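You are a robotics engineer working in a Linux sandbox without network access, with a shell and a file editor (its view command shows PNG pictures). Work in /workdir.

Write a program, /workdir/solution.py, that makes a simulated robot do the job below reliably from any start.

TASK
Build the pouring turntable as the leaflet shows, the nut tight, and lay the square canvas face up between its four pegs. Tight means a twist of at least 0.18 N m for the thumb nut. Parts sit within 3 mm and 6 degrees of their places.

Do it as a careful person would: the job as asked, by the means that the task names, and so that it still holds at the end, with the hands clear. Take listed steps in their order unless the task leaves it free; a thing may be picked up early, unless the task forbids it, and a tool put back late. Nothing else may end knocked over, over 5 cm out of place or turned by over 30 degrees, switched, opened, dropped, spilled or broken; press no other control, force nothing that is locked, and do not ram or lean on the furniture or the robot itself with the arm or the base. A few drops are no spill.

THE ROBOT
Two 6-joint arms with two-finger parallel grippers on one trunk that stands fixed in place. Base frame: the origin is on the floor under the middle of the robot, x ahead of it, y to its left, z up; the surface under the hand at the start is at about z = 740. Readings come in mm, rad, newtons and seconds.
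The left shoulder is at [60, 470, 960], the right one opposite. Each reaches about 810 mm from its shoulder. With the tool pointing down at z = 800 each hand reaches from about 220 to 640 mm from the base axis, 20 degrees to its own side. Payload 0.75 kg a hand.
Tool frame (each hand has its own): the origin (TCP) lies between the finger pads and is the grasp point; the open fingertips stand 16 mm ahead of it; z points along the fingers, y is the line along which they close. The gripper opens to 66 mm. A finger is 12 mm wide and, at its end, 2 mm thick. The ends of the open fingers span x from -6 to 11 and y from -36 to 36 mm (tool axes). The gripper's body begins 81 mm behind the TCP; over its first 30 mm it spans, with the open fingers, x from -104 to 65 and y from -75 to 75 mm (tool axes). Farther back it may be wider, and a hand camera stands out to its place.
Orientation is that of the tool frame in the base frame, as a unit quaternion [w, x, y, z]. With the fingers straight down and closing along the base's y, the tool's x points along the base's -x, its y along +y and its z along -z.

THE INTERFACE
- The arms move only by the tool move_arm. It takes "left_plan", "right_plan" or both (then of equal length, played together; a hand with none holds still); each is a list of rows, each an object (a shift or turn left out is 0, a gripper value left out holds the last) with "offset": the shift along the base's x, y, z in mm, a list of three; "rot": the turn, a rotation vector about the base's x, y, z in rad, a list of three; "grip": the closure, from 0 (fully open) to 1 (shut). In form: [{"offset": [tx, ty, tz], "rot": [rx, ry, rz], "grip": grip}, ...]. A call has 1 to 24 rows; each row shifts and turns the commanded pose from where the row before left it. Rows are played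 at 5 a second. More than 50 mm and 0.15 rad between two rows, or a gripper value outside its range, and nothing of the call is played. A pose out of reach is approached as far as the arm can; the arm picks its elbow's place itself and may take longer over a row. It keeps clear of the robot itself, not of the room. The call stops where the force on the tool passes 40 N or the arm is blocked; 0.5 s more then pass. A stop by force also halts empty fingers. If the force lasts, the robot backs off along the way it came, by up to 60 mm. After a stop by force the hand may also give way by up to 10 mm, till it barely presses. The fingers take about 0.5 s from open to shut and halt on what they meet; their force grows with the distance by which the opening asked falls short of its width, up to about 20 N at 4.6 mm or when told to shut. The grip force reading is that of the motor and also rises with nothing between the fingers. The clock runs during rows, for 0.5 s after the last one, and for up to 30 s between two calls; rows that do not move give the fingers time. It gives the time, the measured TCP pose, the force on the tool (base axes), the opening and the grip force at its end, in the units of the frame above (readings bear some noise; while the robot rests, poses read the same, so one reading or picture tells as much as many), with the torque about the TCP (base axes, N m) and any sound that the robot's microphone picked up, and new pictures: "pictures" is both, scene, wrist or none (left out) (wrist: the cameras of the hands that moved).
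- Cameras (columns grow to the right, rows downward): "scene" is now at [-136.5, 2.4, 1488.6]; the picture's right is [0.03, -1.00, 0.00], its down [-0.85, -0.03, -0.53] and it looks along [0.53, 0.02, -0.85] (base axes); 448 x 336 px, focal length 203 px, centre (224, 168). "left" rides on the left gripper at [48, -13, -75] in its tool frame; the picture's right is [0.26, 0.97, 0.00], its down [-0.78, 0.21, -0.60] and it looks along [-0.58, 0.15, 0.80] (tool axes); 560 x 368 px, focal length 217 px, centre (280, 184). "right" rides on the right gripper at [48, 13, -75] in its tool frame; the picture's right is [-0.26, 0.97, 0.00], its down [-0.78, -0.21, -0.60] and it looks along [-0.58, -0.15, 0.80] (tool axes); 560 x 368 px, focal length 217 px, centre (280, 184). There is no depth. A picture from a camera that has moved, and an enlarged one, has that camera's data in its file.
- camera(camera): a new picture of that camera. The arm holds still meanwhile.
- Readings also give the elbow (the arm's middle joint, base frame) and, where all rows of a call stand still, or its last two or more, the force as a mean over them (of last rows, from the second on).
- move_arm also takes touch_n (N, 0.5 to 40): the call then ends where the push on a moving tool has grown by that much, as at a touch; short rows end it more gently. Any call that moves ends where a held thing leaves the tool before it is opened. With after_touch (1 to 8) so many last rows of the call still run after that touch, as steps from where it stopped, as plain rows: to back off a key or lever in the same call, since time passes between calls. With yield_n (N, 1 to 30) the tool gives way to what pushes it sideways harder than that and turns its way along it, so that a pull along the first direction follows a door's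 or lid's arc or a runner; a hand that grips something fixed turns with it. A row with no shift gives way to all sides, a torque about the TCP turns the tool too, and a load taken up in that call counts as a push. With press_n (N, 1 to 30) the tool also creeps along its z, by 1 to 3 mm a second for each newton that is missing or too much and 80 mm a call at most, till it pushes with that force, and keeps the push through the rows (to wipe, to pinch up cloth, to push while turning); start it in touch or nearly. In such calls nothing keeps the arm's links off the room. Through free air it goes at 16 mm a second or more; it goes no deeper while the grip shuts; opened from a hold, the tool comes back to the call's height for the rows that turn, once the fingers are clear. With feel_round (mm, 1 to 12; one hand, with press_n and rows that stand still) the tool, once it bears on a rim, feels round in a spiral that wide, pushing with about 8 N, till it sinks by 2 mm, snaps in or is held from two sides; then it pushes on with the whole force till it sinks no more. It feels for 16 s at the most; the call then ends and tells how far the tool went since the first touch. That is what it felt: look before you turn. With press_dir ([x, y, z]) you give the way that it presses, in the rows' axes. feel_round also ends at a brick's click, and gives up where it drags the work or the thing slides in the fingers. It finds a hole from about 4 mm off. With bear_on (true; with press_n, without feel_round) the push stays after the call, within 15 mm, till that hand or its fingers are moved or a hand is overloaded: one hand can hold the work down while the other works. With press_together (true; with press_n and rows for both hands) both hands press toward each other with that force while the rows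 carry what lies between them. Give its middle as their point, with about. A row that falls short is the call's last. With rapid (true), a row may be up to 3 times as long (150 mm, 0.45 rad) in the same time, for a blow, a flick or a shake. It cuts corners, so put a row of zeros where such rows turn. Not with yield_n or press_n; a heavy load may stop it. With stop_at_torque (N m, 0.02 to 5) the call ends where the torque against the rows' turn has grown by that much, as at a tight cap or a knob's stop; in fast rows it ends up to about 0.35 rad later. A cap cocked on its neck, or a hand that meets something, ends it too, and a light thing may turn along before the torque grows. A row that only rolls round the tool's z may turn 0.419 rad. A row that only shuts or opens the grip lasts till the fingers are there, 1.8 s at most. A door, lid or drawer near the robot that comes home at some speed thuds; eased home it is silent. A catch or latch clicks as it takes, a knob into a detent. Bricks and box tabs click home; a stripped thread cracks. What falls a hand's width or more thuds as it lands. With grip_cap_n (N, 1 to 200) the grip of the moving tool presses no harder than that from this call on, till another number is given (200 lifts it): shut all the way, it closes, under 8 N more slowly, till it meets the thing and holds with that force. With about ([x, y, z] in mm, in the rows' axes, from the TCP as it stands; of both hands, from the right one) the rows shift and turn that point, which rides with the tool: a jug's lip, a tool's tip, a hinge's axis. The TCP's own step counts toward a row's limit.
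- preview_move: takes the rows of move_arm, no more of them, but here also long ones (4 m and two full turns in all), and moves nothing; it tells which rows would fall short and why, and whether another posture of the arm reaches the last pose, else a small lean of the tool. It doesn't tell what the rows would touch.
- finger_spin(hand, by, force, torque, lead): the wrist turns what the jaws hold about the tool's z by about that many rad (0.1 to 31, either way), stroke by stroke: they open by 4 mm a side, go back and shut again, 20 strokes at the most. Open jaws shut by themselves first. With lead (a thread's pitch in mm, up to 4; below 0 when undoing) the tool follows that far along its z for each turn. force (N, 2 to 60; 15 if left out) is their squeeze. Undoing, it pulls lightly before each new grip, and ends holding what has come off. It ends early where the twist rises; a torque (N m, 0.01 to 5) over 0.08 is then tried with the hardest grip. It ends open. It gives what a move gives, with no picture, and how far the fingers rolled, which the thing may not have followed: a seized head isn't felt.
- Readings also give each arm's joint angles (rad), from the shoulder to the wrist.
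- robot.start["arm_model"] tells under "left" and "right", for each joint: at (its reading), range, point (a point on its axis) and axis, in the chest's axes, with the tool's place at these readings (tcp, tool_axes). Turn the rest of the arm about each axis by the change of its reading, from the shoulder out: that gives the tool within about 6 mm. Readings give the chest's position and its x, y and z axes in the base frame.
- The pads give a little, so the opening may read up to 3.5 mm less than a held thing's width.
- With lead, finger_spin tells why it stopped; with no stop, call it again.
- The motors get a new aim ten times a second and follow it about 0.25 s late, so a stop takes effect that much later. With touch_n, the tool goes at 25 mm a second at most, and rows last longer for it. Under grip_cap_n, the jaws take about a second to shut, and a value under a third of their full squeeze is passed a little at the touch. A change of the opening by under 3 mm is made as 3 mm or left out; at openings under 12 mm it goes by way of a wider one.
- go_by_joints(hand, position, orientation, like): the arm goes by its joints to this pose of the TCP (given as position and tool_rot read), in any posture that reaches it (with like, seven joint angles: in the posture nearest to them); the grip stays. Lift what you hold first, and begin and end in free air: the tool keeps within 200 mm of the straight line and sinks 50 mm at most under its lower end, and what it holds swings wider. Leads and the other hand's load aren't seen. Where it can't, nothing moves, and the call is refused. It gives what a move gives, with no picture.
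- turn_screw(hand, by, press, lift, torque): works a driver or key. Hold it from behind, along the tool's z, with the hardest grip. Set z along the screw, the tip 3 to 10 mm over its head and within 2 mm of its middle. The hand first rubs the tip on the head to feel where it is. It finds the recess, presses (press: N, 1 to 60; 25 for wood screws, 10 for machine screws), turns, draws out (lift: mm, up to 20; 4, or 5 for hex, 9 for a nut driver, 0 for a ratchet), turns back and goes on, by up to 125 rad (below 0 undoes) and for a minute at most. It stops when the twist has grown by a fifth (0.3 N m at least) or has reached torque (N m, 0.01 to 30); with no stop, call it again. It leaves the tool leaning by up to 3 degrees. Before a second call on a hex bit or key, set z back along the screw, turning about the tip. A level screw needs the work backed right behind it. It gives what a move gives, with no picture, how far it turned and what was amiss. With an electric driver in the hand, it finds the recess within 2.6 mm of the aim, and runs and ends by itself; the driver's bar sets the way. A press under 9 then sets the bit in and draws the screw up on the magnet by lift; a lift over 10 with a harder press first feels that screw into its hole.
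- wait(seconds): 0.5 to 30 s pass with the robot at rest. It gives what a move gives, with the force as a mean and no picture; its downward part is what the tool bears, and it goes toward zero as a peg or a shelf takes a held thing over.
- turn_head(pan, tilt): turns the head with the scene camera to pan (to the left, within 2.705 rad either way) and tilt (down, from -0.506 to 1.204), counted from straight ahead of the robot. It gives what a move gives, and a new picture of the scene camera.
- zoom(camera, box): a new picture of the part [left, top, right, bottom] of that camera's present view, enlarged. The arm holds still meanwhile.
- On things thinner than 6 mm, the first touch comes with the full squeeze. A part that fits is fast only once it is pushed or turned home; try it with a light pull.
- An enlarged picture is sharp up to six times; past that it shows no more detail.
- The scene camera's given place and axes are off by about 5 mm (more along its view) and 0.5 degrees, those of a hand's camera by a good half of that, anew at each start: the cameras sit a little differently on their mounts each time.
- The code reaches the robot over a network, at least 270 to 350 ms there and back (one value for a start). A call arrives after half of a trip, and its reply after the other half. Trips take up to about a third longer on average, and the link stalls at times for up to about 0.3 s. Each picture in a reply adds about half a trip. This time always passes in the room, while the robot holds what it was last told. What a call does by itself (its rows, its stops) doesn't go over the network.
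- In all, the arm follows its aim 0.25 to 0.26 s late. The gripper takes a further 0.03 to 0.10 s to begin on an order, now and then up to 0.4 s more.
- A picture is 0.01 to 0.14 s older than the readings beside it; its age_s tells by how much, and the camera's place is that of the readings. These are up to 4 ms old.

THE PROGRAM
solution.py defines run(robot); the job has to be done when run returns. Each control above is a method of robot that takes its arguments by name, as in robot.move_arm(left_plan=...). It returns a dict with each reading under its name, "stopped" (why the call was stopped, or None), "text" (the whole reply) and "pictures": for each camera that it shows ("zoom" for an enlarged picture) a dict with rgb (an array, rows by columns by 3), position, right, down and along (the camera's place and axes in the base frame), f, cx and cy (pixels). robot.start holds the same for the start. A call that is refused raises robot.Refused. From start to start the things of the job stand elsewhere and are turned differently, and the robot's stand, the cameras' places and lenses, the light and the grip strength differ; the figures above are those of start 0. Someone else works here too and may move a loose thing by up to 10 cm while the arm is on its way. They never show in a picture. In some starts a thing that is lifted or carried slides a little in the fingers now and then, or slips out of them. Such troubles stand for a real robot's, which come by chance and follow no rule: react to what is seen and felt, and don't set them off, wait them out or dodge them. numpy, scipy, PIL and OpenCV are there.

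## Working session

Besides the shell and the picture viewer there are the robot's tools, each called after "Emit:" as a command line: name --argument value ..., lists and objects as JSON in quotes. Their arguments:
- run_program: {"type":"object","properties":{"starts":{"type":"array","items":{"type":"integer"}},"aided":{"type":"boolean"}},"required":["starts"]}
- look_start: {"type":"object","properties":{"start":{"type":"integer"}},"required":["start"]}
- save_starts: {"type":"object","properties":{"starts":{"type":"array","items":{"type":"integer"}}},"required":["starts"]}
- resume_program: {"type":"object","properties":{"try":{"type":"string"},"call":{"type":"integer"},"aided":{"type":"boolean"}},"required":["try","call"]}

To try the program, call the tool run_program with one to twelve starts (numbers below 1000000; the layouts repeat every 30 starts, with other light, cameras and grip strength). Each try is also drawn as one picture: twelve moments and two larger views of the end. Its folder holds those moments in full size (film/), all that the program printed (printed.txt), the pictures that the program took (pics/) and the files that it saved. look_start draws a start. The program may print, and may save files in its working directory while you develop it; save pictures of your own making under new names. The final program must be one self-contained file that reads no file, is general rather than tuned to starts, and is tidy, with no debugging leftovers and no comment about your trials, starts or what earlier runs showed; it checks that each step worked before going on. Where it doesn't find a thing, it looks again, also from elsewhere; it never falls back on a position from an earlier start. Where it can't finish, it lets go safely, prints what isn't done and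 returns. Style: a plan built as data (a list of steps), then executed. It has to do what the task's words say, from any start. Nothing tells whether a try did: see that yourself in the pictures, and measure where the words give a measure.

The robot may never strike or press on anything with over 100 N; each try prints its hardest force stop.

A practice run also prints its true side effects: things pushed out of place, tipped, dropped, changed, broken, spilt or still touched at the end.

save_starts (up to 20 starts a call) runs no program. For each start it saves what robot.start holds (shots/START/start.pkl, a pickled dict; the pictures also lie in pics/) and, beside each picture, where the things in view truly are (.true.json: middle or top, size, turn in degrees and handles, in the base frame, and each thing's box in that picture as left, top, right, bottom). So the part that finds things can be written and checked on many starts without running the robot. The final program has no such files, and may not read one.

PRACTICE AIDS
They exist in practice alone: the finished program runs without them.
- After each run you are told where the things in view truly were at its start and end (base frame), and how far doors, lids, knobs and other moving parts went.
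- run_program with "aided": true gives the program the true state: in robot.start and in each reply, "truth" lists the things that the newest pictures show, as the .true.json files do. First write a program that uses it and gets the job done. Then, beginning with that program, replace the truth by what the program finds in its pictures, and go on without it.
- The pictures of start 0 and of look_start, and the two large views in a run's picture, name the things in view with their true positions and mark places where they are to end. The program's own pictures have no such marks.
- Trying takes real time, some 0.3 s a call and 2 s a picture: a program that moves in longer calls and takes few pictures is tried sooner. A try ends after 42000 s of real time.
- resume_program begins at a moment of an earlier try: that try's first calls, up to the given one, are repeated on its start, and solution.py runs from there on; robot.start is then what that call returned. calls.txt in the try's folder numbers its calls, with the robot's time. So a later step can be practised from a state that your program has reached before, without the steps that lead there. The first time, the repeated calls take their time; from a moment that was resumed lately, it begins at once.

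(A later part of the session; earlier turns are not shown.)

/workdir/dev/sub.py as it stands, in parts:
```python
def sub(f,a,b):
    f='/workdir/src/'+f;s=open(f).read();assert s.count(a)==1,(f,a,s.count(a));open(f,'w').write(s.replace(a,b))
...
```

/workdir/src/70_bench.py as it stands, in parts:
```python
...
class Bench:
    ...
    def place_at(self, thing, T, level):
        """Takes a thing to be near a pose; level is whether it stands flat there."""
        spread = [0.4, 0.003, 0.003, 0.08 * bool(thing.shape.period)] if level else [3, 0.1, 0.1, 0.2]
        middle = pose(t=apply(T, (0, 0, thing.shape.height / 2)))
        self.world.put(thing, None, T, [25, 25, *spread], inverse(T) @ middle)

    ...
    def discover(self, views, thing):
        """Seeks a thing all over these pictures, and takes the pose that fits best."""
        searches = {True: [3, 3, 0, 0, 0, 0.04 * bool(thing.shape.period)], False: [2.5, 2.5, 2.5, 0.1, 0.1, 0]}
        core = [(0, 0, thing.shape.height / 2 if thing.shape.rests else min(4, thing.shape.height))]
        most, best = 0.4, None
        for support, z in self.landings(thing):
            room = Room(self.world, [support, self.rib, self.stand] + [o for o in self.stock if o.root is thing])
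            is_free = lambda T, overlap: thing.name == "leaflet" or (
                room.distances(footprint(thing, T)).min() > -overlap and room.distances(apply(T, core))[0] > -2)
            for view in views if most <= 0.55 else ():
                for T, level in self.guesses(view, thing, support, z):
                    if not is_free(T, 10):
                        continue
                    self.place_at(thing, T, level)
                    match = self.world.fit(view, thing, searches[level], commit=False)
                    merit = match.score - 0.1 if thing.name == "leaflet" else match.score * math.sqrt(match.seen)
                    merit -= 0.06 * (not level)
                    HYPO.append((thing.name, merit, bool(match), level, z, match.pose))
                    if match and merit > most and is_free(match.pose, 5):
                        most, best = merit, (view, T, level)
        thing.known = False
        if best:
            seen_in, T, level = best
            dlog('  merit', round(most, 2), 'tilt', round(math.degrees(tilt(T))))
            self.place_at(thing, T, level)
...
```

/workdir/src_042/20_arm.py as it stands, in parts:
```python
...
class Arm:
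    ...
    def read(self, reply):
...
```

```bash
cd /workdir; cat src/85_skills.py
```

```text
# ---------------------------------------------------------------- working

NUT_TORQUE, NUT_LEAD = 0.25, 1.25       # N m; mm a turn
STROKES, STROKE = 30, 2.75              # how many at the most; how far the wrist rolls to either side


class Builder:
    """The robot's skills at this bench."""

    def __init__(self, robot):
        self.robot, self.bench = robot, Bench(robot)
        self.world = self.bench.world
        self.threaded = False       # whether the nut's thread has taken on the stud

    # ------------------------------------------------------------ checking

    def see(self, hand, *things, close_up=False):
        """Looks at things, twice if need be, and fails if one is not where it should be.

        A part of the turntable may be hidden, so long as another part is made out.
        """
        for holder in self.bench.hands:
            if holder.held in things:
                self.check_grip(holder)
                self.world.loosen(holder.held, [0.3, 0, 0.3, 0.003, 0.01, 0.003], inverse(holder.held.local) @ pose(t=PAD))
        wanted = list(dict.fromkeys(one for thing in things for one in (thing.root, thing)))
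        for zoomed in (close_up, not close_up):
            matches = self.bench.look(hand, *wanted, close_up=zoomed)
            made_out = {thing.root for thing, match in matches.items() if match}
            lost = [thing for thing in things
                    if not (matches[thing] or matches[thing].seen < 0.4 and thing.root in made_out)]
            if not lost:
                return matches
        for thing in lost:
            if thing.parent is None or (thing.name == "peg" and thing.root is not thing):
                self.bench.forget(thing)
        raise Trouble(f"the {lost[0].name} is not where it should be")

    @staticmethod
    def grips(hand):
        return -5 < hand.arm.gap - GRIPS[hand.held.name].width < 2

    def check_grip(self, hand):
        if not self.grips(hand):
            raise Trouble(f"the {hand.held.name} is not in the fingers")

    def watch(self, things, distance, hands):
        """Brings the best of these hands to where its camera sees the things."""
        hand, where = plan_view(self.bench, hands, things, distance)
        self.bench.make_way(hand)
        self.bench.travel(hand, where, hand.OPEN)
        return hand

    def gauge(self, hand, thing, seat, yaws):
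        """How high a thing stands in its seat, by a close look at it; None if it is not there."""
        keyed, middle = bool(thing.shape.period), shift(z=thing.shape.face[2] / 2)
        spread = [0.3, 0.3, 2, 0.02, 0.02, 0.05 * keyed]
        guesses = [seat.place @ shift(z=z) @ turn_z(yaw) for z in np.arange(0, seat.depth + 2, 3) for yaw in yaws]
        self.world.put(thing, seat.base, guesses[0], [3, 3, 5, 0.03, 0.03, 0.1 * keyed], middle)
        try:
            self.see(hand, seat.base)
            self.bench.look(hand, thing, close_up=True)
        finally:
            self.bench.forget(thing)
        scores = []
        for guess in guesses:
            self.world.put(thing, seat.base, guess, spread, middle)
            match = self.world.fit(self.bench.view, thing, spread, commit=False)
            scores.append(match.score * bool(match))
        if max(scores) < 0.45:
            dlog('   gauge', thing.name, np.array(scores[:12]), 'NONE', tr(thing.name))
            self.bench.forget(thing)
            return None
        self.world.put(thing, seat.base, guesses[np.argmax(np.array(scores) > max(scores) - 0.025)], spread, middle)
        self.world.fit(self.bench.view, thing, spread)
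        dlog('   gauge', thing.name, np.array(scores[:12]), seat.miss(thing), _err(thing))
        return seat.miss(thing)[2]

    def find_in_seat(self, name, seat):
        """After a mishap: how high a part that was lost, or was let go there, stands in its seat; else None."""
        suspects = [thing for thing in self.bench.all(name) if not thing.known or apart(thing.pose, seat.pose) < 10]
        thing = max(suspects, key=lambda thing: thing.known, default=None)
        if thing is None or any(hand.held for hand in self.bench.hands):
            return None
        self.world.put(thing, seat.base, seat.place, np.zeros(6))
        try:
            hand = self.watch([thing], 110 + thing.shape.radius, self.bench.hands)
        finally:
            self.bench.forget(thing)
        return self.gauge(hand, thing, seat, np.arange(0, thing.shape.period, 0.1) if thing.shape.period else [0])

    # ------------------------------------------------------------ taking and putting

    def approach(self, hand, thing, hold, gap):
        """Brings the open hand down to a hold on a thing, by sight."""
        goal = lambda height: shift(z=height) @ thing.pose @ hold
        self.bench.make_way(hand)
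        self.bench.travel(hand, goal(40), gap)
        self.see(hand, thing)
        hand.hover(goal(32))
        hand.go(goal(11))
        hand.hover(goal(8))
        self.see(hand, thing)
        left = hand.settle(goal(0))
        if math.hypot(*left[:2]) > 3 or left[2] < -2.5:
            raise Trouble(f"the {hand.side} hand does not get to the {thing.name}")

    def slip_in(self, hand, thing, hold, gap):
        """Brings the open hand to a hold on a thing from the side, by sight."""
        goal = lambda distance: backed_off(thing.pose @ hold, distance)
        self.bench.travel(hand, shift(z=25) @ goal(55), gap)
        self.see(hand, thing)
        hand.go(goal(48))
        hand.hover(goal(42))
        self.see(hand, thing)
        hand.go(goal(4))
        hand.hover(goal(0))

    def seize(self, move):
        """Grips a thing from above."""
        hand, thing = move.hand, move.thing
        self.approach(hand, thing, move.hold, GRIPS[thing.name].opening)
        off = apply(inverse(hand.tool.pose), apply(thing.pose @ move.hold, PAD)) - PAD
        self.grasp(move, shift(off[0], 0, off[2]), [0.8, 0.25, 0.6, 0.01, 0.03, 0.01])

    def pick(self, move):
        self.seize(move)
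        move.hand.rise(35)
        self.check_grip(move.hand)

    def grasp(self, move, off, spread, askew=0):
        """Shuts the fingers on a thing; askew is how much wider than itself it may at first hold them."""
        hand, thing = move.hand, move.thing
        hand.set_gap(0)
        if not -5 < hand.arm.gap - GRIPS[thing.name].width < 2 + askew:
            hand.set_gap(max(hand.arm.gap + 10, GRIPS[thing.name].opening))
            raise Trouble(f"the {thing.name} is not between the fingers")
        hand.held, hand.hold = thing, move.hold
        self.world.put(thing, hand.tool, off @ inverse(move.hold), spread, move.hold @ pose(t=PAD))

    def aim(self, hand, seat):
        """Gives the tool's pose, as a function of the height at which the held thing is over its seat."""
        thing = hand.held
        cost, turn = plan_put(hand, thing, inverse(thing.local), seat)
        if math.isinf(cost):
            raise Trouble(f"the {thing.name} cannot be put down as it is held")
        return lambda height: shift(z=height) @ seat.pose @ turn @ inverse(thing.local)

    def lower(self, hand, seat, glide):
        """Lowers the held thing into its seat step by step; False if it meets something on the way.

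        glide is the upward force that the arm's friction shows on a free way down.
        """
        offset = lambda: seat.pose[:3, 3] - hand.held.pose[:3, 3]
        heights = [-offset()[2]]
        dlog('   lower', round(glide))
        while heights[-1] > seat.drop + 0.6:
            inside = heights[-1] < seat.depth - 4
            hand.trim(offset() * (0.3 if inside else 0.8), min(heights[-1] - seat.drop + 0.5, 5 if inside else 2.5))
            heights.append(-offset()[2])
            LOG[-1] += f' | {heights[-1]:.1f} e{np.linalg.norm(offset()[:2]):.1f} F{hand.arm.force[2]:.0f}'
            stuck = lambda steps, progress: len(heights) > steps and heights[-1 - steps] - heights[-1] < progress
            if hand.arm.force[2] > glide + (2 if stuck(1, 0.3) else 4.5) or stuck(5, 2):
                return heights[-1] < seat.home
        return True

    def insert(self, hand, seat, tries=4):
        """Carries the held thing to its seat and lowers it in."""
        thing, goal = hand.held, self.aim(hand, seat)
        both = [thing] if seat.base is None else [seat.base, thing]
        self.bench.make_way(hand)
        self.bench.travel(hand, goal(seat.depth + 30))
        for again in range(tries):
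            if again:
                hand.rise(seat.depth + 30 - seat.miss(thing)[2])
            self.see(hand, *both, close_up=True)
            hand.go(goal(seat.depth + 12))
            glide = max(hand.arm.force[2], 1.0)
            hand.hover(goal(seat.depth + 10))
            self.see(hand, *both, close_up=True)
            hand.settle(goal(seat.depth + 3), 0.6)
            went_in = self.lower(hand, seat, glide)
            if not went_in and seat.base is not None:
                hand.feel_in()
                dlog('   felt', seat.miss(thing))
                went_in = self.lower(hand, seat, glide)
            self.bench.let_spin(0.02)
            if went_in and seat.push:
                if self.push_home(hand, seat, goal(0), seat.push) < seat.depth - 3:
                    return
            elif went_in:
                self.see(hand, *both)
                miss = seat.miss(thing)
                dlog('   miss', miss)
                if miss[2] < seat.home + 0.5 and math.hypot(*miss[:2]) < 3:
                    return
        raise Trouble(f"the {thing.name} does not go into its place")

    def push_home(self, hand, seat, goal, force):
        """Pushes a part into a tight seat, following the seat as it gives; gives how far it stays out."""
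        given = seat.pose @ seat.give
        self.bench.let_spin(0.05)
        return hand.push(given @ inverse(seat.pose) @ goal, -force * given[:3, 2])

    def seat_in(self, thing, seat):
        """Takes a thing to be right in its seat, turned as it is."""
        keyed = bool(thing.shape.period)
        turn = turn_z(keyed * heading(inverse(seat.pose) @ thing.pose))
        if seat.base is None:
            self.world.put(thing, None, shift(*seat.miss(thing)[:2] @ seat.place[:2, :2].T) @ seat.place @ turn,
                           [3, 3, 0.3, 0.003, 0.003, 0.03 * keyed])
        else:
            self.world.put(thing, seat.base, seat.place @ turn, [0.2, 0.2, 2, 0.004, 0.004, 0.02 * keyed])

    def let_go(self, hand, seat):
        thing = hand.held
        hand.arm.relax()
        hand.set_gap(GRIPS[thing.name].opening)
        hand.held = None
        self.seat_in(thing, seat)

    def is_down(self, hand, thing, seat):
        """Whether a part lies right down in its seat."""
        height = self.gauge(hand, thing, seat, [heading(inverse(seat.pose) @ thing.pose) * bool(thing.shape.period)])
        if height is not None and height < 2:
            self.world.pin(thing, 2, seat.place[2, 3], 0.15)
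            return True
        return False

    def put(self, hand, seat):
        """Puts the held thing into its seat, and checks from above that it lies there."""
        thing = hand.held
        self.insert(hand, seat)
        self.let_go(hand, seat)
        hand.rise(seat.depth + 25)
        if seat.base is None:
            self.see(hand, thing)
        elif not self.is_down(hand, thing, seat):
            self.press_down(thing, seat)

    def press_down(self, thing, seat):
        """Pushes down a part that hangs in its seat, with a fingertip on either side of its middle."""
        dlog('press down')
        self.seat_in(thing, seat)
        room, gap, over = Room(self.world), 16, shift(z=seat.depth + 4)
        hold = tool_pose((0, 0, thing.shape.face[2] + 4))
        _, turn, hand = min((easiest(hand, room, hand.cloud(gap), seat.pose @ over, ALL_ROUND, hold) + (hand,)
                             for hand in self.bench.hands), key=lambda plan: plan[0])
        self.approach(hand, seat.base, seat.place @ over @ turn @ hold, gap)
        if seat.push:
            self.push_home(hand, seat, seat.pose @ turn @ hold, 1.3 * seat.push)
        else:
            hand.feel_in()
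            self.bench.let_spin(0.05)
        hand.rise(seat.depth + 25)
        hand.set_gap(40)
        if not self.is_down(hand, thing, seat):
            raise Trouble(f"the {thing.name} is not right down")

    def take(self, name, seat, leans=LEANS):
        """Gets a thing of this name into a hand so that it can go into its seat; gives that hand."""
        hand = next((hand for hand in self.bench.hands if hand.held), None) or self.take_up(name, seat, leans)
        return self.pass_over(hand, seat, leans) if lean_of(hand.hold) > 1 else hand

    def take_up(self, name, seat, leans):
        """Lifts the loose thing of this name that is easiest to bring to the seat; gives the hand."""
        examined = []
        for _ in range(5):
            loose = [thing for thing in self.bench.all(name) if thing.known and thing.parent is None]
            if not loose:
                raise Trouble(f"no {name} is to be found")
            moves = [move for thing in loose if (move := plan_move(self.bench, thing, thing.pose, seat, leans))]
            move = min(moves, key=lambda move: move.cost + 3 * tilt(move.thing.pose), default=None)
            thing = move.thing if move else loose[0]
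            if thing.shape.rests and thing not in examined and not self.bench.in_block(thing):
                examined.append(thing)
                self.examine(thing)
                continue
            if not move and tilt(thing.pose) > 0.4:
                move = plan_righting(self.bench, thing, seat, leans)
            if move:
                dlog('move', name, move.hand.side, round(move.cost, 2), 'lean', round(lean_of(move.hold), 2))
                self.pick(move)
                return move.hand
            if thing.shape.period and thing.pose[0, 3] < 280:
                self.drag_out(thing, seat)
            elif not self.relay(thing, seat, leans):
                break
        raise Trouble(f"the {name} cannot be brought to its place")

    def examine(self, thing):
        """Finds out from close by whether a part stands or how it lies."""
        hand = self.watch([thing], 140, self.bench.hands)
        part = hand.camera.frame_points(footprint(thing, thing.pose), 45)
        self.bench.forget(thing)
        self.bench.look(hand)
        self.bench.discover([self.bench.view, hand.camera.shoot(part)], thing)

    def pass_over(self, giver, seat, leans):
        """Holds a tipped part upright for the other hand, which takes it from above; gives that hand."""
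        thing, taker = giver.held, self.bench.other(giver)
        _, meeting = plan_meeting(self.bench, giver, thing, giver.hold, seat, leans)
        if meeting is None:
            raise Trouble(f"the {thing.name} cannot be passed to the other hand")
        self.see(giver, thing)
        self.bench.make_way(giver)
        self.bench.travel(giver, meeting @ inverse(thing.local))
        giver.hover(meeting @ inverse(thing.local))
        giver.gripper.makes_way = False
        move = plan_move(self.bench, thing, thing.pose, seat, leans)
        if move is None:
            raise Trouble(f"the {thing.name} cannot be taken over")
        dlog('pass', meeting[:3, 3], giver.arm.q, round(move.cost, 2))
        self.seize(move)
        giver.held = None
        giver.arm.relax()
        giver.set_gap(GRIPS[thing.name].opening)
        giver.go(giver.tool.pose @ shift(z=-45))
        giver.gripper.makes_way = True
        self.bench.park(giver)
        self.check_grip(taker)
        return taker

    def drag_out(self, arm, seat):
        """Draws a cross arm that lies too near the robot to be gripped out onto the table."""
        hand, hold, way = plan_drag(self.bench, arm, seat)
        dlog('drag', hand.side, way)
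        self.approach(hand, arm, shift(z=3) @ hold, 0)
        start = hand.tool.pose
        hand.nudge((0, 0, -4))
        hand.go(pose(t=way) @ hand.tool.pose, speed=5, press_n=3, press_dir=[0, 0, -1])
        hand.arm.relax()
        arm.local = pose(t=(hand.tool.pose[:3, 3] - start[:3, 3]) * (1, 1, 0)) @ arm.local
        self.world.loosen(arm, [4, 4, 0, 0, 0, 0.15])
        hand.rise(45)
        self.see(hand, arm)

    def relay(self, thing, seat, leans):
        """Sets a thing down where it can be gripped anew for its seat."""
        for stop in free_seats(self.bench, thing, seat.pose)[:40:2]:
            move = plan_move(self.bench, thing, stop.pose, seat, leans) and plan_move(self.bench, thing, thing.pose, stop)
            if move:
                dlog('relay', move.hand.side, stop.pose[:2, 3])
                self.pick(move)
                self.put(move.hand, stop)
                return True
        return False

    # ------------------------------------------------------------ the steps' skills

    def find_parts(self):
        self.bench.survey()
        if not self.bench["foot"].known:
            raise Trouble("no foot is to be found")

    def mount(self, name, seat):
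        height = self.find_in_seat(name, seat)
        thing = self.bench.occupant(name, seat)
        if height is None:
            self.put(self.take(name, seat), seat)
        elif height > 2 and thing.shape.period:
            self.world.hand_over(thing, None)
            self.put(self.take(name, seat), seat)
        elif height > 2:
            self.press_down(thing, seat)

    def slide_foot(self):
        """Slides the foot by its hub to where both hands can work on it."""
        foot, hub = self.bench["foot"], self.bench["hub"]
        for _ in range(3):
            shove = plan_shove(self.bench)
            if shove is None:
                return
            hand, hold, way = shove
            dlog('shove', hand.side, way)
            self.approach(hand, hub, hold, GRIPS["hub"].opening)
            start = hand.tool.pose
            try:
                hand.set_gap(0)
                hand.haul(pose(t=way) @ start)
            finally:
                hand.arm.relax()
                hand.set_gap(hand.OPEN)
                foot.local = pose(t=(hand.tool.pose[:3, 3] - start[:3, 3]) * (1, 1, 0)) @ foot.local
                self.world.loosen(foot, [4, 4, 0, 0, 0, 0])
            hand.rise(45)
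            self.see(hand, foot, hub)

    def set_on_stud(self, name, seat):
        """Sets the nut on the tip of the stud. If it slides down instead of resting on the thread, it is turned over."""
        nut, start = self.bench[name], seat.place @ shift(z=seat.depth - 1)
        height = self.find_in_seat(name, seat)
        for _ in range(3):
            if height is not None and (self.threaded or height > 3.3):
                self.threaded = True
                return
            if height is not None:
                flipped = nut.pose @ shift(z=nut.shape.height) @ turn_y(math.pi)
                self.world.put(nut, None, flipped, [2, 2, 1, 0.01, 0.01, 0])
            self.threaded = False
            hand = self.take(name, seat, UPRIGHT)
            self.insert(hand, Seat(seat.base, start, depth=3, home=2.8, drop=-1), tries=1)
            self.let_go(hand, Seat(seat.base, start))
            hand.rise(35)
            height = self.gauge(hand, nut, seat, [0])
            if height is None:
                raise Trouble("the nut does not stay on the stud")
        raise Trouble("the nut's thread does not take")

    def tighten(self, name, seat):
        """Screws the nut tight with one hand, while the other keeps the turntable still."""
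        nut = self.bench[name]
        move, (arm, hold) = plan_tightening(self.bench)
        hand, helper = move.hand, self.bench.other(move.hand)
        dlog('tighten', hand.side, round(move.cost, 2))
        self.approach(helper, arm, hold, BRACE_GAP)
        helper.set_gap(GRIPS[arm.name].width + 8)
        helper.gripper.makes_way = False
        self.approach(hand, nut, move.hold, GRIPS[name].opening)
        twist = self.spin_tight(hand, nut, seat)
        hand.rise(35)
        if not self.is_down(hand, nut, seat):
            raise Trouble("the nut is not right down")
        print(f"The nut is tight at {twist:.2f} N m.")
        helper.gripper.makes_way = True
        helper.arm.relax()
        helper.set_gap(BRACE_GAP)
        self.bench.park(hand)
        helper.rise(40)
        self.bench.park(helper)

    def spin_tight(self, hand, nut, seat):
        """Turns the nut stroke by stroke till it takes the full twist; gives that twist."""
        (_, hold), = holds(nut, UPRIGHT)
        frictions = []
        for _ in range(STROKES):
            if seat.miss(hand.tool)[2] < 21:
                hand.rise(6)
            hand.roll(-STROKE)
            frictions.append(abs(hand.arm.twist))
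            self.see(hand, nut, close_up=True)
            dlog('   nut', seat.miss(nut), tr('nut', 'hub', 'blue arm'), 'tool', seat.miss(hand.tool), 'friction %.2f' % frictions[-1])
            goal = pose(t=nut.pose[:3, 3]) @ turn_z(heading(hand.tool.pose @ inverse(hold))) @ hold
            hand.hover(shift(z=np.clip(hand.tool.pose[2, 3] - goal[2, 3], 1, 10)) @ goal, 2)
            hand.settle(goal, 0.6)
            height = seat.miss(nut)[2]
            twist = self.stroke(hand, 2 * STROKE if height > 3 else 0.42, min(np.median(frictions), 0.2))
            hand.arm.relax()
            hand.set_gap(GRIPS["nut"].opening + 4)
            self.world.put(nut, seat.base, seat.place @ shift(z=max(0, height - 0.4)), [0.2, 0.2, 1, 0.005, 0.005, 0])
            self.bench.let_spin(0.05)
            if twist >= NUT_TORQUE:
                return twist
        raise Trouble("the nut does not get tight")

    @staticmethod
    def stroke(hand, part, friction):
        """Grips the nut and turns it, part by part, till the wrist is at its end or the nut is tight.

        Gives the lesser of the last two twists that the wrist bore beyond its own friction.
        """
        hand.set_gap(0)
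        twists = [0, 0]
        dlog('   stroke', hand.arm.gap, 'tool', hand.tool.pose[:3, 3])
        while hand.arm.gap > GRIPS["nut"].width - 5:
            if hand.arm.q[5] > STROKE - 0.1 or min(twists[-2:]) >= NUT_TORQUE:
                return min(twists[-2:])
            if hand.roll(min(STROKE, hand.arm.q[5] + (0.14 if twists[-1] > 0.6 * NUT_TORQUE else part)), -NUT_LEAD):
                break
            twists.append(hand.arm.twist - friction)
            LOG[-1] += f' | {twists[-1]:.2f} g{hand.arm.gap}'
        raise Trouble("the nut is not between the fingers")

    def take_canvas(self, seat):
        """Slips a hand over the canvas's edge and lifts it, with the other hand ready to watch its seat."""
        canvas = self.bench["canvas"]
        move, start = plan_canvas_move(self.bench, seat)
        hand = move.hand
        dlog('canvas', hand.side, round(move.cost, 2), start[:3, 3], start[:3, 2])
        self.slip_in(hand, canvas, start, hand.OPEN)
        level = shift(z=CANVAS_LIFT) @ canvas.pose @ move.hold
        self.grasp(move, np.eye(4), [3, 0.5, 4, 0.04, 0.06, 0.04], askew=15)
        hand.go(level, speed=6)
        self.check_grip(hand)
        return hand

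    def lay_canvas(self, name, seat):
        """Lowers the canvas between the pegs, as seen by both hands' cameras, and draws the hand out from under it."""
        canvas, pegs = self.bench[name], self.bench.all("peg")
        height = self.find_in_seat(name, seat)
        if height is not None and height < 2 and seat.twist(canvas) < 0.07:
            return
        if height is not None:
            self.world.hand_over(canvas, None)
        if not canvas.known:
            raise Trouble("no canvas is to be found")
        hand = next((hand for hand in self.bench.hands if hand.held), None) or plan_canvas_move(self.bench, seat)[0].hand
        watcher = self.watch(pegs, 250, [self.bench.other(hand)])
        watcher.gripper.makes_way = False
        self.see(watcher, seat.base, *pegs, close_up=True)
        if not hand.held:
            hand = self.take_canvas(seat)
        goal = self.aim(hand, seat)
        self.bench.travel(hand, goal(seat.depth + 25))
        for height in (seat.depth + 20, seat.depth + 6, seat.depth + 4, 8, 2):
            self.see(watcher, seat.base, canvas, close_up=True)
            self.see(hand, seat.base, canvas)
            dlog('   canvas', seat.miss(canvas), round(tilt(canvas.pose), 3), round(seat.twist(canvas), 3), hand.arm.force, tr('canvas'))
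            hand.hover(goal(height), 1.5)
        hand.nudge((0, 0, -3))
        self.see(watcher, seat.base, canvas, close_up=True)
        dlog('   canvas', seat.miss(canvas), round(tilt(canvas.pose), 3), round(seat.twist(canvas), 3), hand.arm.force, tr('canvas'))
        self.let_go(hand, seat)
        self.world.loosen(canvas, [1, 1, 0, 0.01, 0.01, 0.02])
        hand.go(backed_off(hand.tool.pose, 50))
        self.bench.park(hand)
        if not self.is_down(watcher, canvas, seat) or seat.twist(canvas) > 0.07:
            raise Trouble("the canvas is not right down")
        dlog('   canvas', seat.miss(canvas), round(tilt(canvas.pose), 3), round(seat.twist(canvas), 3), tr('canvas'))
        watcher.gripper.makes_way = True
        self.bench.park(watcher)

    # ------------------------------------------------------------ after a mishap

    def set_down(self, hand):
        """Puts whatever a hand holds on the bare table, or the canvas on its stand, by touch."""
        thing = hand.held
        self.world.put(thing, hand.tool, inverse(hand.hold), np.zeros(6))
        stops = [Seat(None, self.bench.stand.pose @ shift(z=40), turns=QUARTER_TURNS)] if thing.name == "canvas" else \
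            free_seats(self.bench, thing, hand.tool.pose)
        if lean_of(hand.hold) > 1:
            rest = tool_pose((0, 0, thing.shape.radius)) @ thing.local
            stops = [Seat(None, stop.place @ rest, turns=[pose()]) for stop in stops]
        stop = next((stop for stop in stops if plan_put(hand, thing, inverse(thing.local), stop)[0] < BARELY), None)
        if stop is None:
            raise Trouble(f"there is no place to put the {thing.name} down")
        goal = self.aim(hand, stop)
        self.bench.travel(hand, goal(70))
        hand.go(goal(20 + 0.3 * thing.shape.radius))
        self.lower(hand, stop, max(hand.arm.force[2], 1.0))
        self.let_go(hand, stop)
        hand.withdraw()
        self.bench.forget(thing)

    def is_caught(self, thing):
        """Whether this is the nut on its stud or a peg in its hole, so that lifting it might lift the turntable."""
        x, y, z = apply(inverse(self.bench["hub"].pose), thing.pose[:3, 3])
        return (thing.name == "nut" and math.hypot(x, y) < 4 and z < SHAPES["hub"].height + 3.5
                or thing.name == "peg" and abs(math.hypot(x, y) - HOLE_REACH) < 7 and 15 < z < 36)

    def clear_hands(self, empty):
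        """Takes both hands out of the work; with empty, they put down what they hold."""
        for hand in self.bench.hands:
            hand.arm.relax()
            if hand.held and (hand.arm.gap < 3 or self.is_caught(hand.held)):
                self.bench.forget(hand.held)
                hand.held = None
            if not hand.held and hand.squeezing and hand.arm.gap >= 3:
                hand.set_gap(hand.arm.gap + 15)
            hand.withdraw()
            hand.gripper.makes_way = True
        for hand in self.bench.hands:
            if hand.held and (empty or not self.grips(hand)):
                self.bench.make_way(hand)
                self.set_down(hand)
        for hand in self.bench.hands:
            self.bench.park(hand)
```

```bash
cd /workdir; cat dev/off.py dev/e4.py dev/build.sh dev/main.py dev/rec.py dev/ckpt.py dev/sum.sh dev/lg.sh dev/sub.py
```

```text
"""off.py run... : the present code on the first scene pictures of earlier runs"""
exec(open('/workdir/dev/replay.py').read())
import importlib,time
sys.path.insert(0,'/workdir');import solution as S
S.OVERLAY=False
for run in sys.argv[1:]:
    S.LOG.clear();r=S.Rec(Replay(run,4));B=S.Builder(r);B.bench.park=lambda h:None;t=time.time()
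    R=r._r;R.i=next(i for i,(n,_,_) in enumerate(R.log) if n=='turn_head')-1;R.upto=R.i+4
    try: B.find_parts()
    except (Stop,AssertionError): pass
    print(run,'%.0fs'%(time.time()-t),'missing',[t.name for t in B.bench.missing()])
    for a,b in zip(S.LOG,S.LOG[1:]):
        if 'discover hub' in b or 'discover peg [' in b and '744.]' not in b or 'discover peg None' in b: print('  ',a.strip() if 'merit' in a else '',b[10:170])

def EXPERIMENT(B):
    b=B.bench
    B.find_parts()
    for t in b.all('peg')+[b['hub']]:
        if t.known and not b.in_block(t):
            dlog('EXAMINE',t.name,t.pose[:3,3],t.pose[:3,2]);B.examine(t);dlog(' ->',t.known,t.pose[:3,3],t.pose[:3,2],tr(t.name))
            if t.known and tilt(t.pose)>0.4:
                ckpt_save(B,f'state_{len(REC.log)-1}_0.pkl')
                for stop in free_seats(b,t,(350,-100))[:1]:
                    mv=plan_righting(b,t,stop,LEANS);dlog('righting',mv and (mv.hand.side,mv.cost,lean_of(mv.hold)))
                    B.pick(mv);h=B.take('peg',stop);B.put(h,stop);dlog(tr('peg'))
#!/bin/bash
# build.sh "extra python" [experiment file]
cd /workdir; cat src/*.py dev/rec.py dev/ckpt.py dev/main.py $2 > solution.py; echo "$1" >> solution.py; python3 -c "import solution" && python3 -m pyflakes solution.py 2>/dev/null | head
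_run=run
RESUME=None;EXPERIMENT=None;UPTO=99
def run(robot):
    import traceback,glob
    global CALL0
    robot=Rec(robot);t0=_time.process_time()
    try:
        first=0
        if RESUME:
            file,=glob.glob('/workdir/runs/%s/state_%d_%s.pkl'%(RESUME+('*',))[:3]);first=int(file[:-4].split('_')[-1]);CALL0=RESUME[1]
            loaded=ckpt_load(robot,file);Builder.__init__=lambda s,r:s.__dict__.update(loaded.__dict__)
        PLAN[:]=PLAN[first:UPTO]
        EXPERIMENT(Builder(robot)) if EXPERIMENT else _run(robot)
    except Exception as e:
        dlog(traceback.format_exc());print('CRASH',repr(e))
    finally: print('cpu %.0f'%(_time.process_time()-t0));robot.save()

# ---- development recorder
import pickle as _pickle, time as _time
np.set_printoptions(linewidth=200,suppress=True,precision=2)
LOG=[]
def dlog(*a): LOG.append(' '.join(str(x) for x in a))
NAMES={'spindle foot':'foot','square blank canvas':'canvas','blue cross arm':'blue arm','pink cross arm':'pink arm','peg block':'peg block','washer board':'washer board','turntable hub':'hub','thrust bearing':'bearing','canvas peg':'peg','steel washer':'washer','thumb nut':'nut','canvas stand block':'stand'}
class Rec:
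    def __init__(s,robot):
        s._r=robot; s.start=robot.start; s.Refused=robot.Refused; s.log=[('start',{},robot.start)]; s.truth=[]; s.pics=0
        global REC; REC=s
    def __getattr__(s,name):
        def f(**kw):
            r=getattr(s._r,name)(**kw)
            if r.get('pictures'): s.truth=r.get('truth') or []; s.pics+=1
            s.log.append((name,kw,{k:(v if k!='pictures' else {c:{a:b for a,b in p.items() if a!='rgb'} for c,p in v.items()}) for k,v in r.items()}))
            if r.get('stopped'): dlog(f'#{len(s.log)-1} STOPPED',r['stopped'])
            return r
        return f
    def save(s):
        _pickle.dump(s.log,open('log.pkl','wb'));open('log.txt','w').write('\n'.join(LOG)+'\n')
def _err(th):
    tr=REC.truth
    if isinstance(tr,dict): tr=tr.get('things',[])
    c=apply(th.pose,[0,0,th.shape.height/2])
    d=[c-np.array(t['centre']) for t in tr if NAMES.get(t['name'])==th.name]
    if not d: return ''
    return '(%.1f,%.1f,%.1f)'%tuple(min(d,key=np.linalg.norm))
_study=Bench.study
def study(self,view,wanted=()):
    m=_study(self,view,wanted)
    dlog(f'#{len(REC.log)-1} pic{REC.pics} {view.camera.name}:',', '.join(f"{'*' if t in wanted else ''}{t.name}{'' if x else '!'} {x.score:.2f}/{x.surprise:.1f}{_err(t) if t in wanted or t.name=='foot' else ''}" for t,x in m.items() if t in wanted or (x.seen and (not x or x.surprise>3 or t.name=='foot'))))
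    if OVERLAY: overlay(self.world,view,f'ov{REC.pics:03d}.jpg')
    return m
Bench.study=study
_discover=Bench.discover
def discover(self,views,thing):
    _discover(self,views,thing)
    dlog('  discover',thing.name,thing.pose[:3,3].round() if thing.known else None,_err(thing) if thing.known else '')
Bench.discover=discover
OVERLAY=True
def overlay(w,view,file):
    im=view.rgb.astype(np.uint8).copy()
    for t in w.things:
        if not t.known or not t.shape.edges: continue
        P,T,seen=w.outline(view,t)
        if len(P)<2: continue
        u,n,_,_=w.linearise(view,inverse(view.camera.pose)@t.pose,P,T);d,ww=view.nearest_edges(u,n,1.2)
        for a,b in zip(u,ww): cv2.circle(im,(int(round(a[0])),int(round(a[1]))),0,(0,255,0) if b>.25 else (255,0,0),-1)
    cv2.imwrite(file,im[...,::-1],[cv2.IMWRITE_JPEG_QUALITY,95,cv2.IMWRITE_JPEG_SAMPLING_FACTOR,cv2.IMWRITE_JPEG_SAMPLING_FACTOR_444])
def tr(*names):
    t=REC.truth
    if isinstance(t,dict): t=t.get('things',[])
    return ' '.join(f"{NAMES.get(x['name'])}:{[round(c) for c in x['centre']]} y{x['yaw']:.0f} t{x.get('tilt',0)}" for x in t if NAMES.get(x['name']) in names)
HYPO=[]
_discover2=Bench.discover
def discover2(self,views,thing):
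    HYPO.clear();_discover2(self,views,thing)
    if thing.shape.rests:
        groups={}
        for n,m,g,l,z,T in HYPO:
            if T is not None:
                k=(round(z-TABLE),0 if l else round(tilt(T)/0.75))
                if m>groups.get(k,(0,))[0]: groups[k]=(m,g,T)
        LOG[-1]+=' '+' '.join(f'{k}:{m:.2f}{"" if g else "!"}' for k,(m,g,T) in groups.items())
Bench.discover=discover2

# ---- checkpoints
def _ckpt_classes(): return {v:k for k,v in globals().items() if isinstance(v,type) and v.__module__==Builder.__module__}
def ckpt_save(builder,file):
    classes=_ckpt_classes();shapes={id(v):k for k,v in SHAPES.items()}
    class P(_pickle.Pickler):
        def persistent_id(s,o):
            if o is builder.robot: return ('robot','')
            if isinstance(o,type) and o in classes: return ('cls',classes[o])
            if id(o) in shapes: return ('shape',shapes[id(o)])
            if isinstance(o,np.ndarray) and o.size>300000: return ('none','')
            if isinstance(o,View) and o is getattr(builder.bench,'view',None): return ('none','')
    with open(file,'wb') as f: P(f).dump(builder)
def ckpt_load(robot,file):
    class U(_pickle.Unpickler):
        def persistent_load(s,p): return {'robot':lambda:robot,'cls':lambda:globals()[p[1]],'shape':lambda:SHAPES[p[1]],'none':lambda:None}[p[0]]()
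    with open(file,'rb') as f: return U(f).load()
CKPT_DIR='.';CALL0=0
_carry_out=Step.carry_out
def carry_out(self,builder):
    ckpt_save(builder,f'{CKPT_DIR}/state_{CALL0+len(REC.log)-1}_{PLAN0.index(self)}.pkl');_carry_out(self,builder)
PLAN0=[type('I',(),{'s':s,'__eq__':lambda a,b:a.s is b})() for s in PLAN]
Step.carry_out=carry_out
#!/bin/bash
# sum.sh run : steps with troubles
for d in /workdir/runs/$1_start*; do echo "## $(basename $d): strokes $(grep -c '   stroke' $d/log.txt), press downs $(grep -c '^press down' $d/log.txt), felt $(grep -c '   felt' $d/log.txt)"
awk '/^== / && !/recover/{s=substr($0,4,40)} /^#[0-9]+/{c=$1} /TROUBLE|Error/{print "  " c " [" s "] " $0} /STOPPED/ && !/sank|twist|torque/{print "  " substr($0,1,110)} /^(relay|drag|shove)/{print "  " c " " $0}' $d/log.txt | cut -c1-190 | uniq | head -${2:-14}; done
#!/bin/bash
# lg.sh run [from-pattern] [width]
sed -n "/${2:-== put the thrust}/,\$p" /workdir/runs/$1/log.txt | grep -v "^  File\|^     *[~^]\|^    [a-zA-Z]\|Traceback" | sed 's/stopped in row //; s/; the commanded pose is now the measured one//; s/, or is held from two sides//' | cut -c1-${3:-230}
def sub(f,a,b):
    f='/workdir/src/'+f;s=open(f).read();assert s.count(a)==1,(f,a,s.count(a));open(f,'w').write(s.replace(a,b))
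def between(f,a,b,new):
    f='/workdir/src/'+f;s=open(f).read();i=s.index(a);j=s.index(b,i) if b else len(s);open(f,'w').write(s[:i]+new+s[j:])
```

```bash
cd /workdir; cat > /tmp/p.py <<'E'
exec(open('/workdir/dev/sub.py').read())
sub('70_bench.py','''        searches = {True: [3, 3, 0, 0, 0, 0.04 * bool(thing.shape.period)], False: [2.5, 2.5, 2.5, 0.1, 0.1, 0]}''',
'''        wide = 6.5 if thing.name == "hub" else 3        # its colour merges with its shadow
        searches = {True: [wide, wide, 0, 0, 0, 0.04 * bool(thing.shape.period)], False: [2.5, 2.5, 2.5, 0.1, 0.1, 0]}''')
sub('70_bench.py','''if level else [3, 0.1, 0.1, 0.2]''','''if level else [1.5, 0.1, 0.1, 0.2]''')
sub('70_bench.py','''merit -= 0.06 * (not level)''','''merit -= 0.08 * (not level)''')
E
python3 /tmp/p.py; dev/build.sh ""; export OMP_NUM_THREADS=1 OPENBLAS_NUM_THREADS=1; (python3 dev/off.py 042_start4 042_start6 042_start7 042_start8 038_start0 > /tmp/o1 2>&1 &  python3 dev/off.py 042_start9 042_start11 043_start10 038_start1 038_start2 038_start5 > /tmp/o2 2>&1; wait); cat /tmp/o1 /tmp/o2
```

```text
042_start4 12s missing ['pink arm', 'bearing']
   merit 0.78 tilt 0  hub [422. 100. 740.] (-4.8,-0.2,0.5) (0, 0):0.78 (0, 2):0.56 (0, 3):0.54
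   merit 0.72 tilt 0  peg [ 311. -348.  740.] (-3.6,-2.5,-0.0) (0, 0):0.72 (0, 1):0.52 (0, 2):0.52 (0, 3):0.48
042_start6 12s missing ['pink arm']
   merit 0.61 tilt 0  hub [226. 149. 740.] (-3.6,2.2,0.5) (0, 0):0.61 (0, 2):0.33 (0, 3):0.60
   merit 0.72 tilt 0  peg [ 441. -370.  740.] (1.0,3.1,-0.0) (0, 1):0.48 (0, 3):0.57 (0, 0):0.72 (0, 2):0.48
042_start7 11s missing []
   merit 0.8 tilt 0  hub [246. 140. 740.] (-2.6,0.1,0.5) (0, 0):0.80 (0, 2):0.52 (0, 3):0.60
042_start8 14s missing ['pink arm', 'nut']
   merit 0.82 tilt 0  hub [281. 153. 740.] (8.7,-1.1,0.5) (0, 0):0.82 (0, 2):0.53 (0, 3):0.58
   merit 0.77 tilt 0  peg [ 329. -340.  740.] (8.0,-2.7,-0.0) (0, 1):0.55 (0, 3):0.57 (0, 2):0.56 (0, 0):0.77
038_start0 11s missing ['pink arm']
   merit 0.77 tilt 0  hub [245. 304. 740.] (0.4,3.0,0.5) (0, 0):0.77 (0, 2):0.52 (0, 3):0.58
042_start9 12s missing []
   merit 0.81 tilt 0  hub [308. 256. 740.] (-1.3,7.2,0.5) (0, 0):0.81 (0, 2):0.56 (0, 3):0.56
   merit 0.73 tilt 0  peg [ 461. -363.  740.] (3.0,8.4,-0.0) (0, 0):0.73 (0, 1):0.51 (0, 2):0.51 (0, 3):0.57
042_start11 12s missing []
   merit 0.81 tilt 0  hub [452. 175. 740.] (-11.6,0.1,0.5) (0, 0):0.81 (0, 2):0.59 (0, 3):0.56
043_start10 12s missing []
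   merit 0.81 tilt 0  hub [327.  28. 740.] (-1.1,-7.2,0.5) (0, 0):0.81 (0, 2):0.53 (0, 3):0.60
   merit 0.68 tilt 128  peg [ 440. -370.  766.] (-2.4,-7.9,-0.0) (0, 0):0.53 (0, 1):0.55 (0, 2):0.55 (0, 3):0.68
038_start1 11s missing ['bearing']
   merit 0.78 tilt 0  hub [342. 341. 740.] (-1.9,-11.0,0.5) (0, 0):0.78 (0, 2):0.56 (0, 3):0.56
038_start2 16s missing []
   merit 0.82 tilt 0  hub [312. 242. 740.] (2.3,-2.2,0.5) (0, 0):0.82 (0, 2):0.58 (0, 3):0.60
   merit 0.76 tilt 0  peg [ 456. -379.  740.] (0.1,-2.8,-0.0) (0, 1):0.62 (0, 3):0.59 (0, 0):0.76 (0, 2):0.58
038_start5 12s missing ['pink arm']
   merit 0.56 tilt 132  hub [209. 138. 783.] (4.7,0.8,-4.3) (0, 0):0.55 (0, 2):0.29 (0, 3):0.56
```

```bash
cd /workdir; sed -i 's/merit -= 0.08 \* (not level)/merit -= 0.12 * (not level)/' src/70_bench.py; dev/build.sh "" dev/e4.py
```

```text
(no output)
```

Emit:
run_program --starts '[10]' --aided true

```text
start 10: the program ran to its end; ended at 134 s after 58 calls; force stops 0; side effects: spin peg4 is still touched; picture: runs/044_start10/film.png
truly, at the start (base frame, mm): spindle foot middle [516.0, 2.0, 771.0], turned -48.0 degrees; thrust bearing middle [381.0, 270.0, 745.0], turned -156.0 degrees; turntable hub middle [328.0, 35.0, 765.0], turned -145.0 degrees; blue cross arm middle [393.0, -247.0, 747.0], turned -91.0 degrees; pink cross arm middle [297.0, -256.0, 747.0], turned -86.0 degrees; steel washer middle [539.0, -196.0, 757.0], turned -101.0 degrees; canvas peg middle [452.0, -139.0, 763.0], turned -92.0 degrees; canvas peg middle [450.0, -194.0, 763.0], turned -92.0 degrees; canvas peg middle [448.0, -249.0, 763.0], turned -92.0 degrees; canvas peg middle [441.0, -377.0, 754.0], turned -16.0 degrees; square blank canvas middle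 [523.0, 239.0, 788.0], turned -69.0 degrees; thumb nut middle [529.0, -250.0, 753.0], turned -101.0 degrees; peg block middle [449.0, -222.0, 748.0], turned -92.0 degrees; canvas stand block middle [523.0, 239.0, 760.0], turned -69.0 degrees; washer board middle [534.0, -225.0, 748.0], turned -101.0 degrees
truly, at the end (base frame, mm): spindle foot middle [516.0, 2.0, 771.0], turned -48.0 degrees; thrust bearing middle [381.0, 270.0, 745.0], turned -156.0 degrees; turntable hub middle [328.0, 35.0, 765.0], turned -145.0 degrees; blue cross arm middle [368.0, -196.0, 747.0], turned -89.0 degrees; pink cross arm middle [297.0, -256.0, 747.0], turned -86.0 degrees; steel washer middle [539.0, -196.0, 757.0], turned -101.0 degrees; canvas peg middle [452.0, -139.0, 763.0], turned -92.0 degrees; canvas peg middle [450.0, -194.0, 763.0], turned -92.0 degrees; canvas peg middle [448.0, -249.0, 763.0], turned -92.0 degrees; canvas peg middle [329.0, -85.0, 976.0], turned -168.0 degrees; square blank canvas middle [523.0, 239.0, 788.0], turned -69.0 degrees; thumb nut middle [529.0, -250.0, 753.0], turned -101.0 degrees; peg block middle [449.0, -222.0, 748.0], turned -92.0 degrees; washer board middle [534.0, -225.0, 748.0], turned -101.0 degrees; canvas stand block middle [523.0, 239.0, 760.0], turned -69.0 degrees
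CRASH Trouble('the peg is not between the fingers')
cpu 20
```

```bash
cd /workdir; sed -n '/EXAMINE/,$p' runs/044_start10/log.txt | cut -c1-250; ls runs/044_start10/pics | tail -20
```

```text
EXAMINE peg [ 438.08 -367.7   765.37] [-0.1  -0.78 -0.62]
#27 pic11 right: 
  merit 0.64 tilt 128
  discover peg [ 439. -368.  765.] (-5.1,-5.7,-0.1) (0, 0):0.39 (0, 1):0.49 (0, 2):0.29 (0, 3):0.64
 -> True [ 438.81 -367.75  765.29] [-0.15 -0.79 -0.6 ] peg:[448, -249, 763] y-92 t0 peg:[441, -377, 754] y-16 t127
righting ('right', np.float64(0.7907356749991086), 1.9129070730873232)
#31 pic13 right: foot 0.76/1.4(-4.1,-4.8,0.2), *peg 0.74/0.7(-4.8,-5.4,-0.2)
#35 pic14 right: foot 0.77/1.2(-4.1,-4.7,0.1), *peg 0.64/0.7(-4.8,-5.3,-0.3)
#40 pic15 right: blue arm! 0.11/0.5, foot 0.74/1.1(-4.1,-4.6,0.1), *peg 0.65/1.8(-4.9,-5.8,-0.3)
pass [330. -90. 960.] [0.57 0.59 2.14 2.23 1.69 0.35] 2.84
#46 pic16 left: *peg 0.66/1.8(-3.5,-4.8,-0.5)
#53 pic17 left: *peg 0.71/1.2(-2.7,-4.8,-0.3)
Traceback (most recent call last):
  File "solution.py", line 2469, in run
    EXPERIMENT(Builder(robot)) if EXPERIMENT else _run(robot)
    ~~~~~~~~~~^^^^^^^^^^^^^^^^
  File "solution.py", line 2484, in EXPERIMENT
    B.pick(mv);h=B.take('peg',stop);B.put(h,stop);dlog(tr('peg'))
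                 ~~~~~~^^^^^^^^^^^^
  File "solution.py", line 1987, in take
    return self.pass_over(hand, seat, leans) if lean_of(hand.hold) > 1 else hand
           ~~~~~~~~~~~~~~^^^^^^^^^^^^^^^^^^^
  File "solution.py", line 2038, in pass_over
    self.seize(move)
    ~~~~~~~~~~^^^^^^
  File "solution.py", line 1848, in seize
    self.grasp(move, shift(off[0], 0, off[2]), [0.8, 0.25, 0.6, 0.01, 0.03, 0.01])
    ~~~~~~~~~~^^^^^^^^^^^^^^^^^^^^^^^^^^^^^^^^^^^^^^^^^^^^^^^^^^^^^^^^^^^^^^^^^^^^
  File "solution.py", line 1861, in grasp
    raise Trouble(f"the {thing.name} is not between the fingers")
<run_path>.Trouble: the peg is not between the fingers

022_right.json
022_right.png
026_right.json
026_right.png
030_right.json
030_right.png
036_right.json
036_right.png
037_zoom.json
037_zoom.png
042_right.json
042_right.png
046_right.json
046_right.png
052_right.json
052_right.png
060_left.json
060_left.png
068_left.json
068_left.png
```

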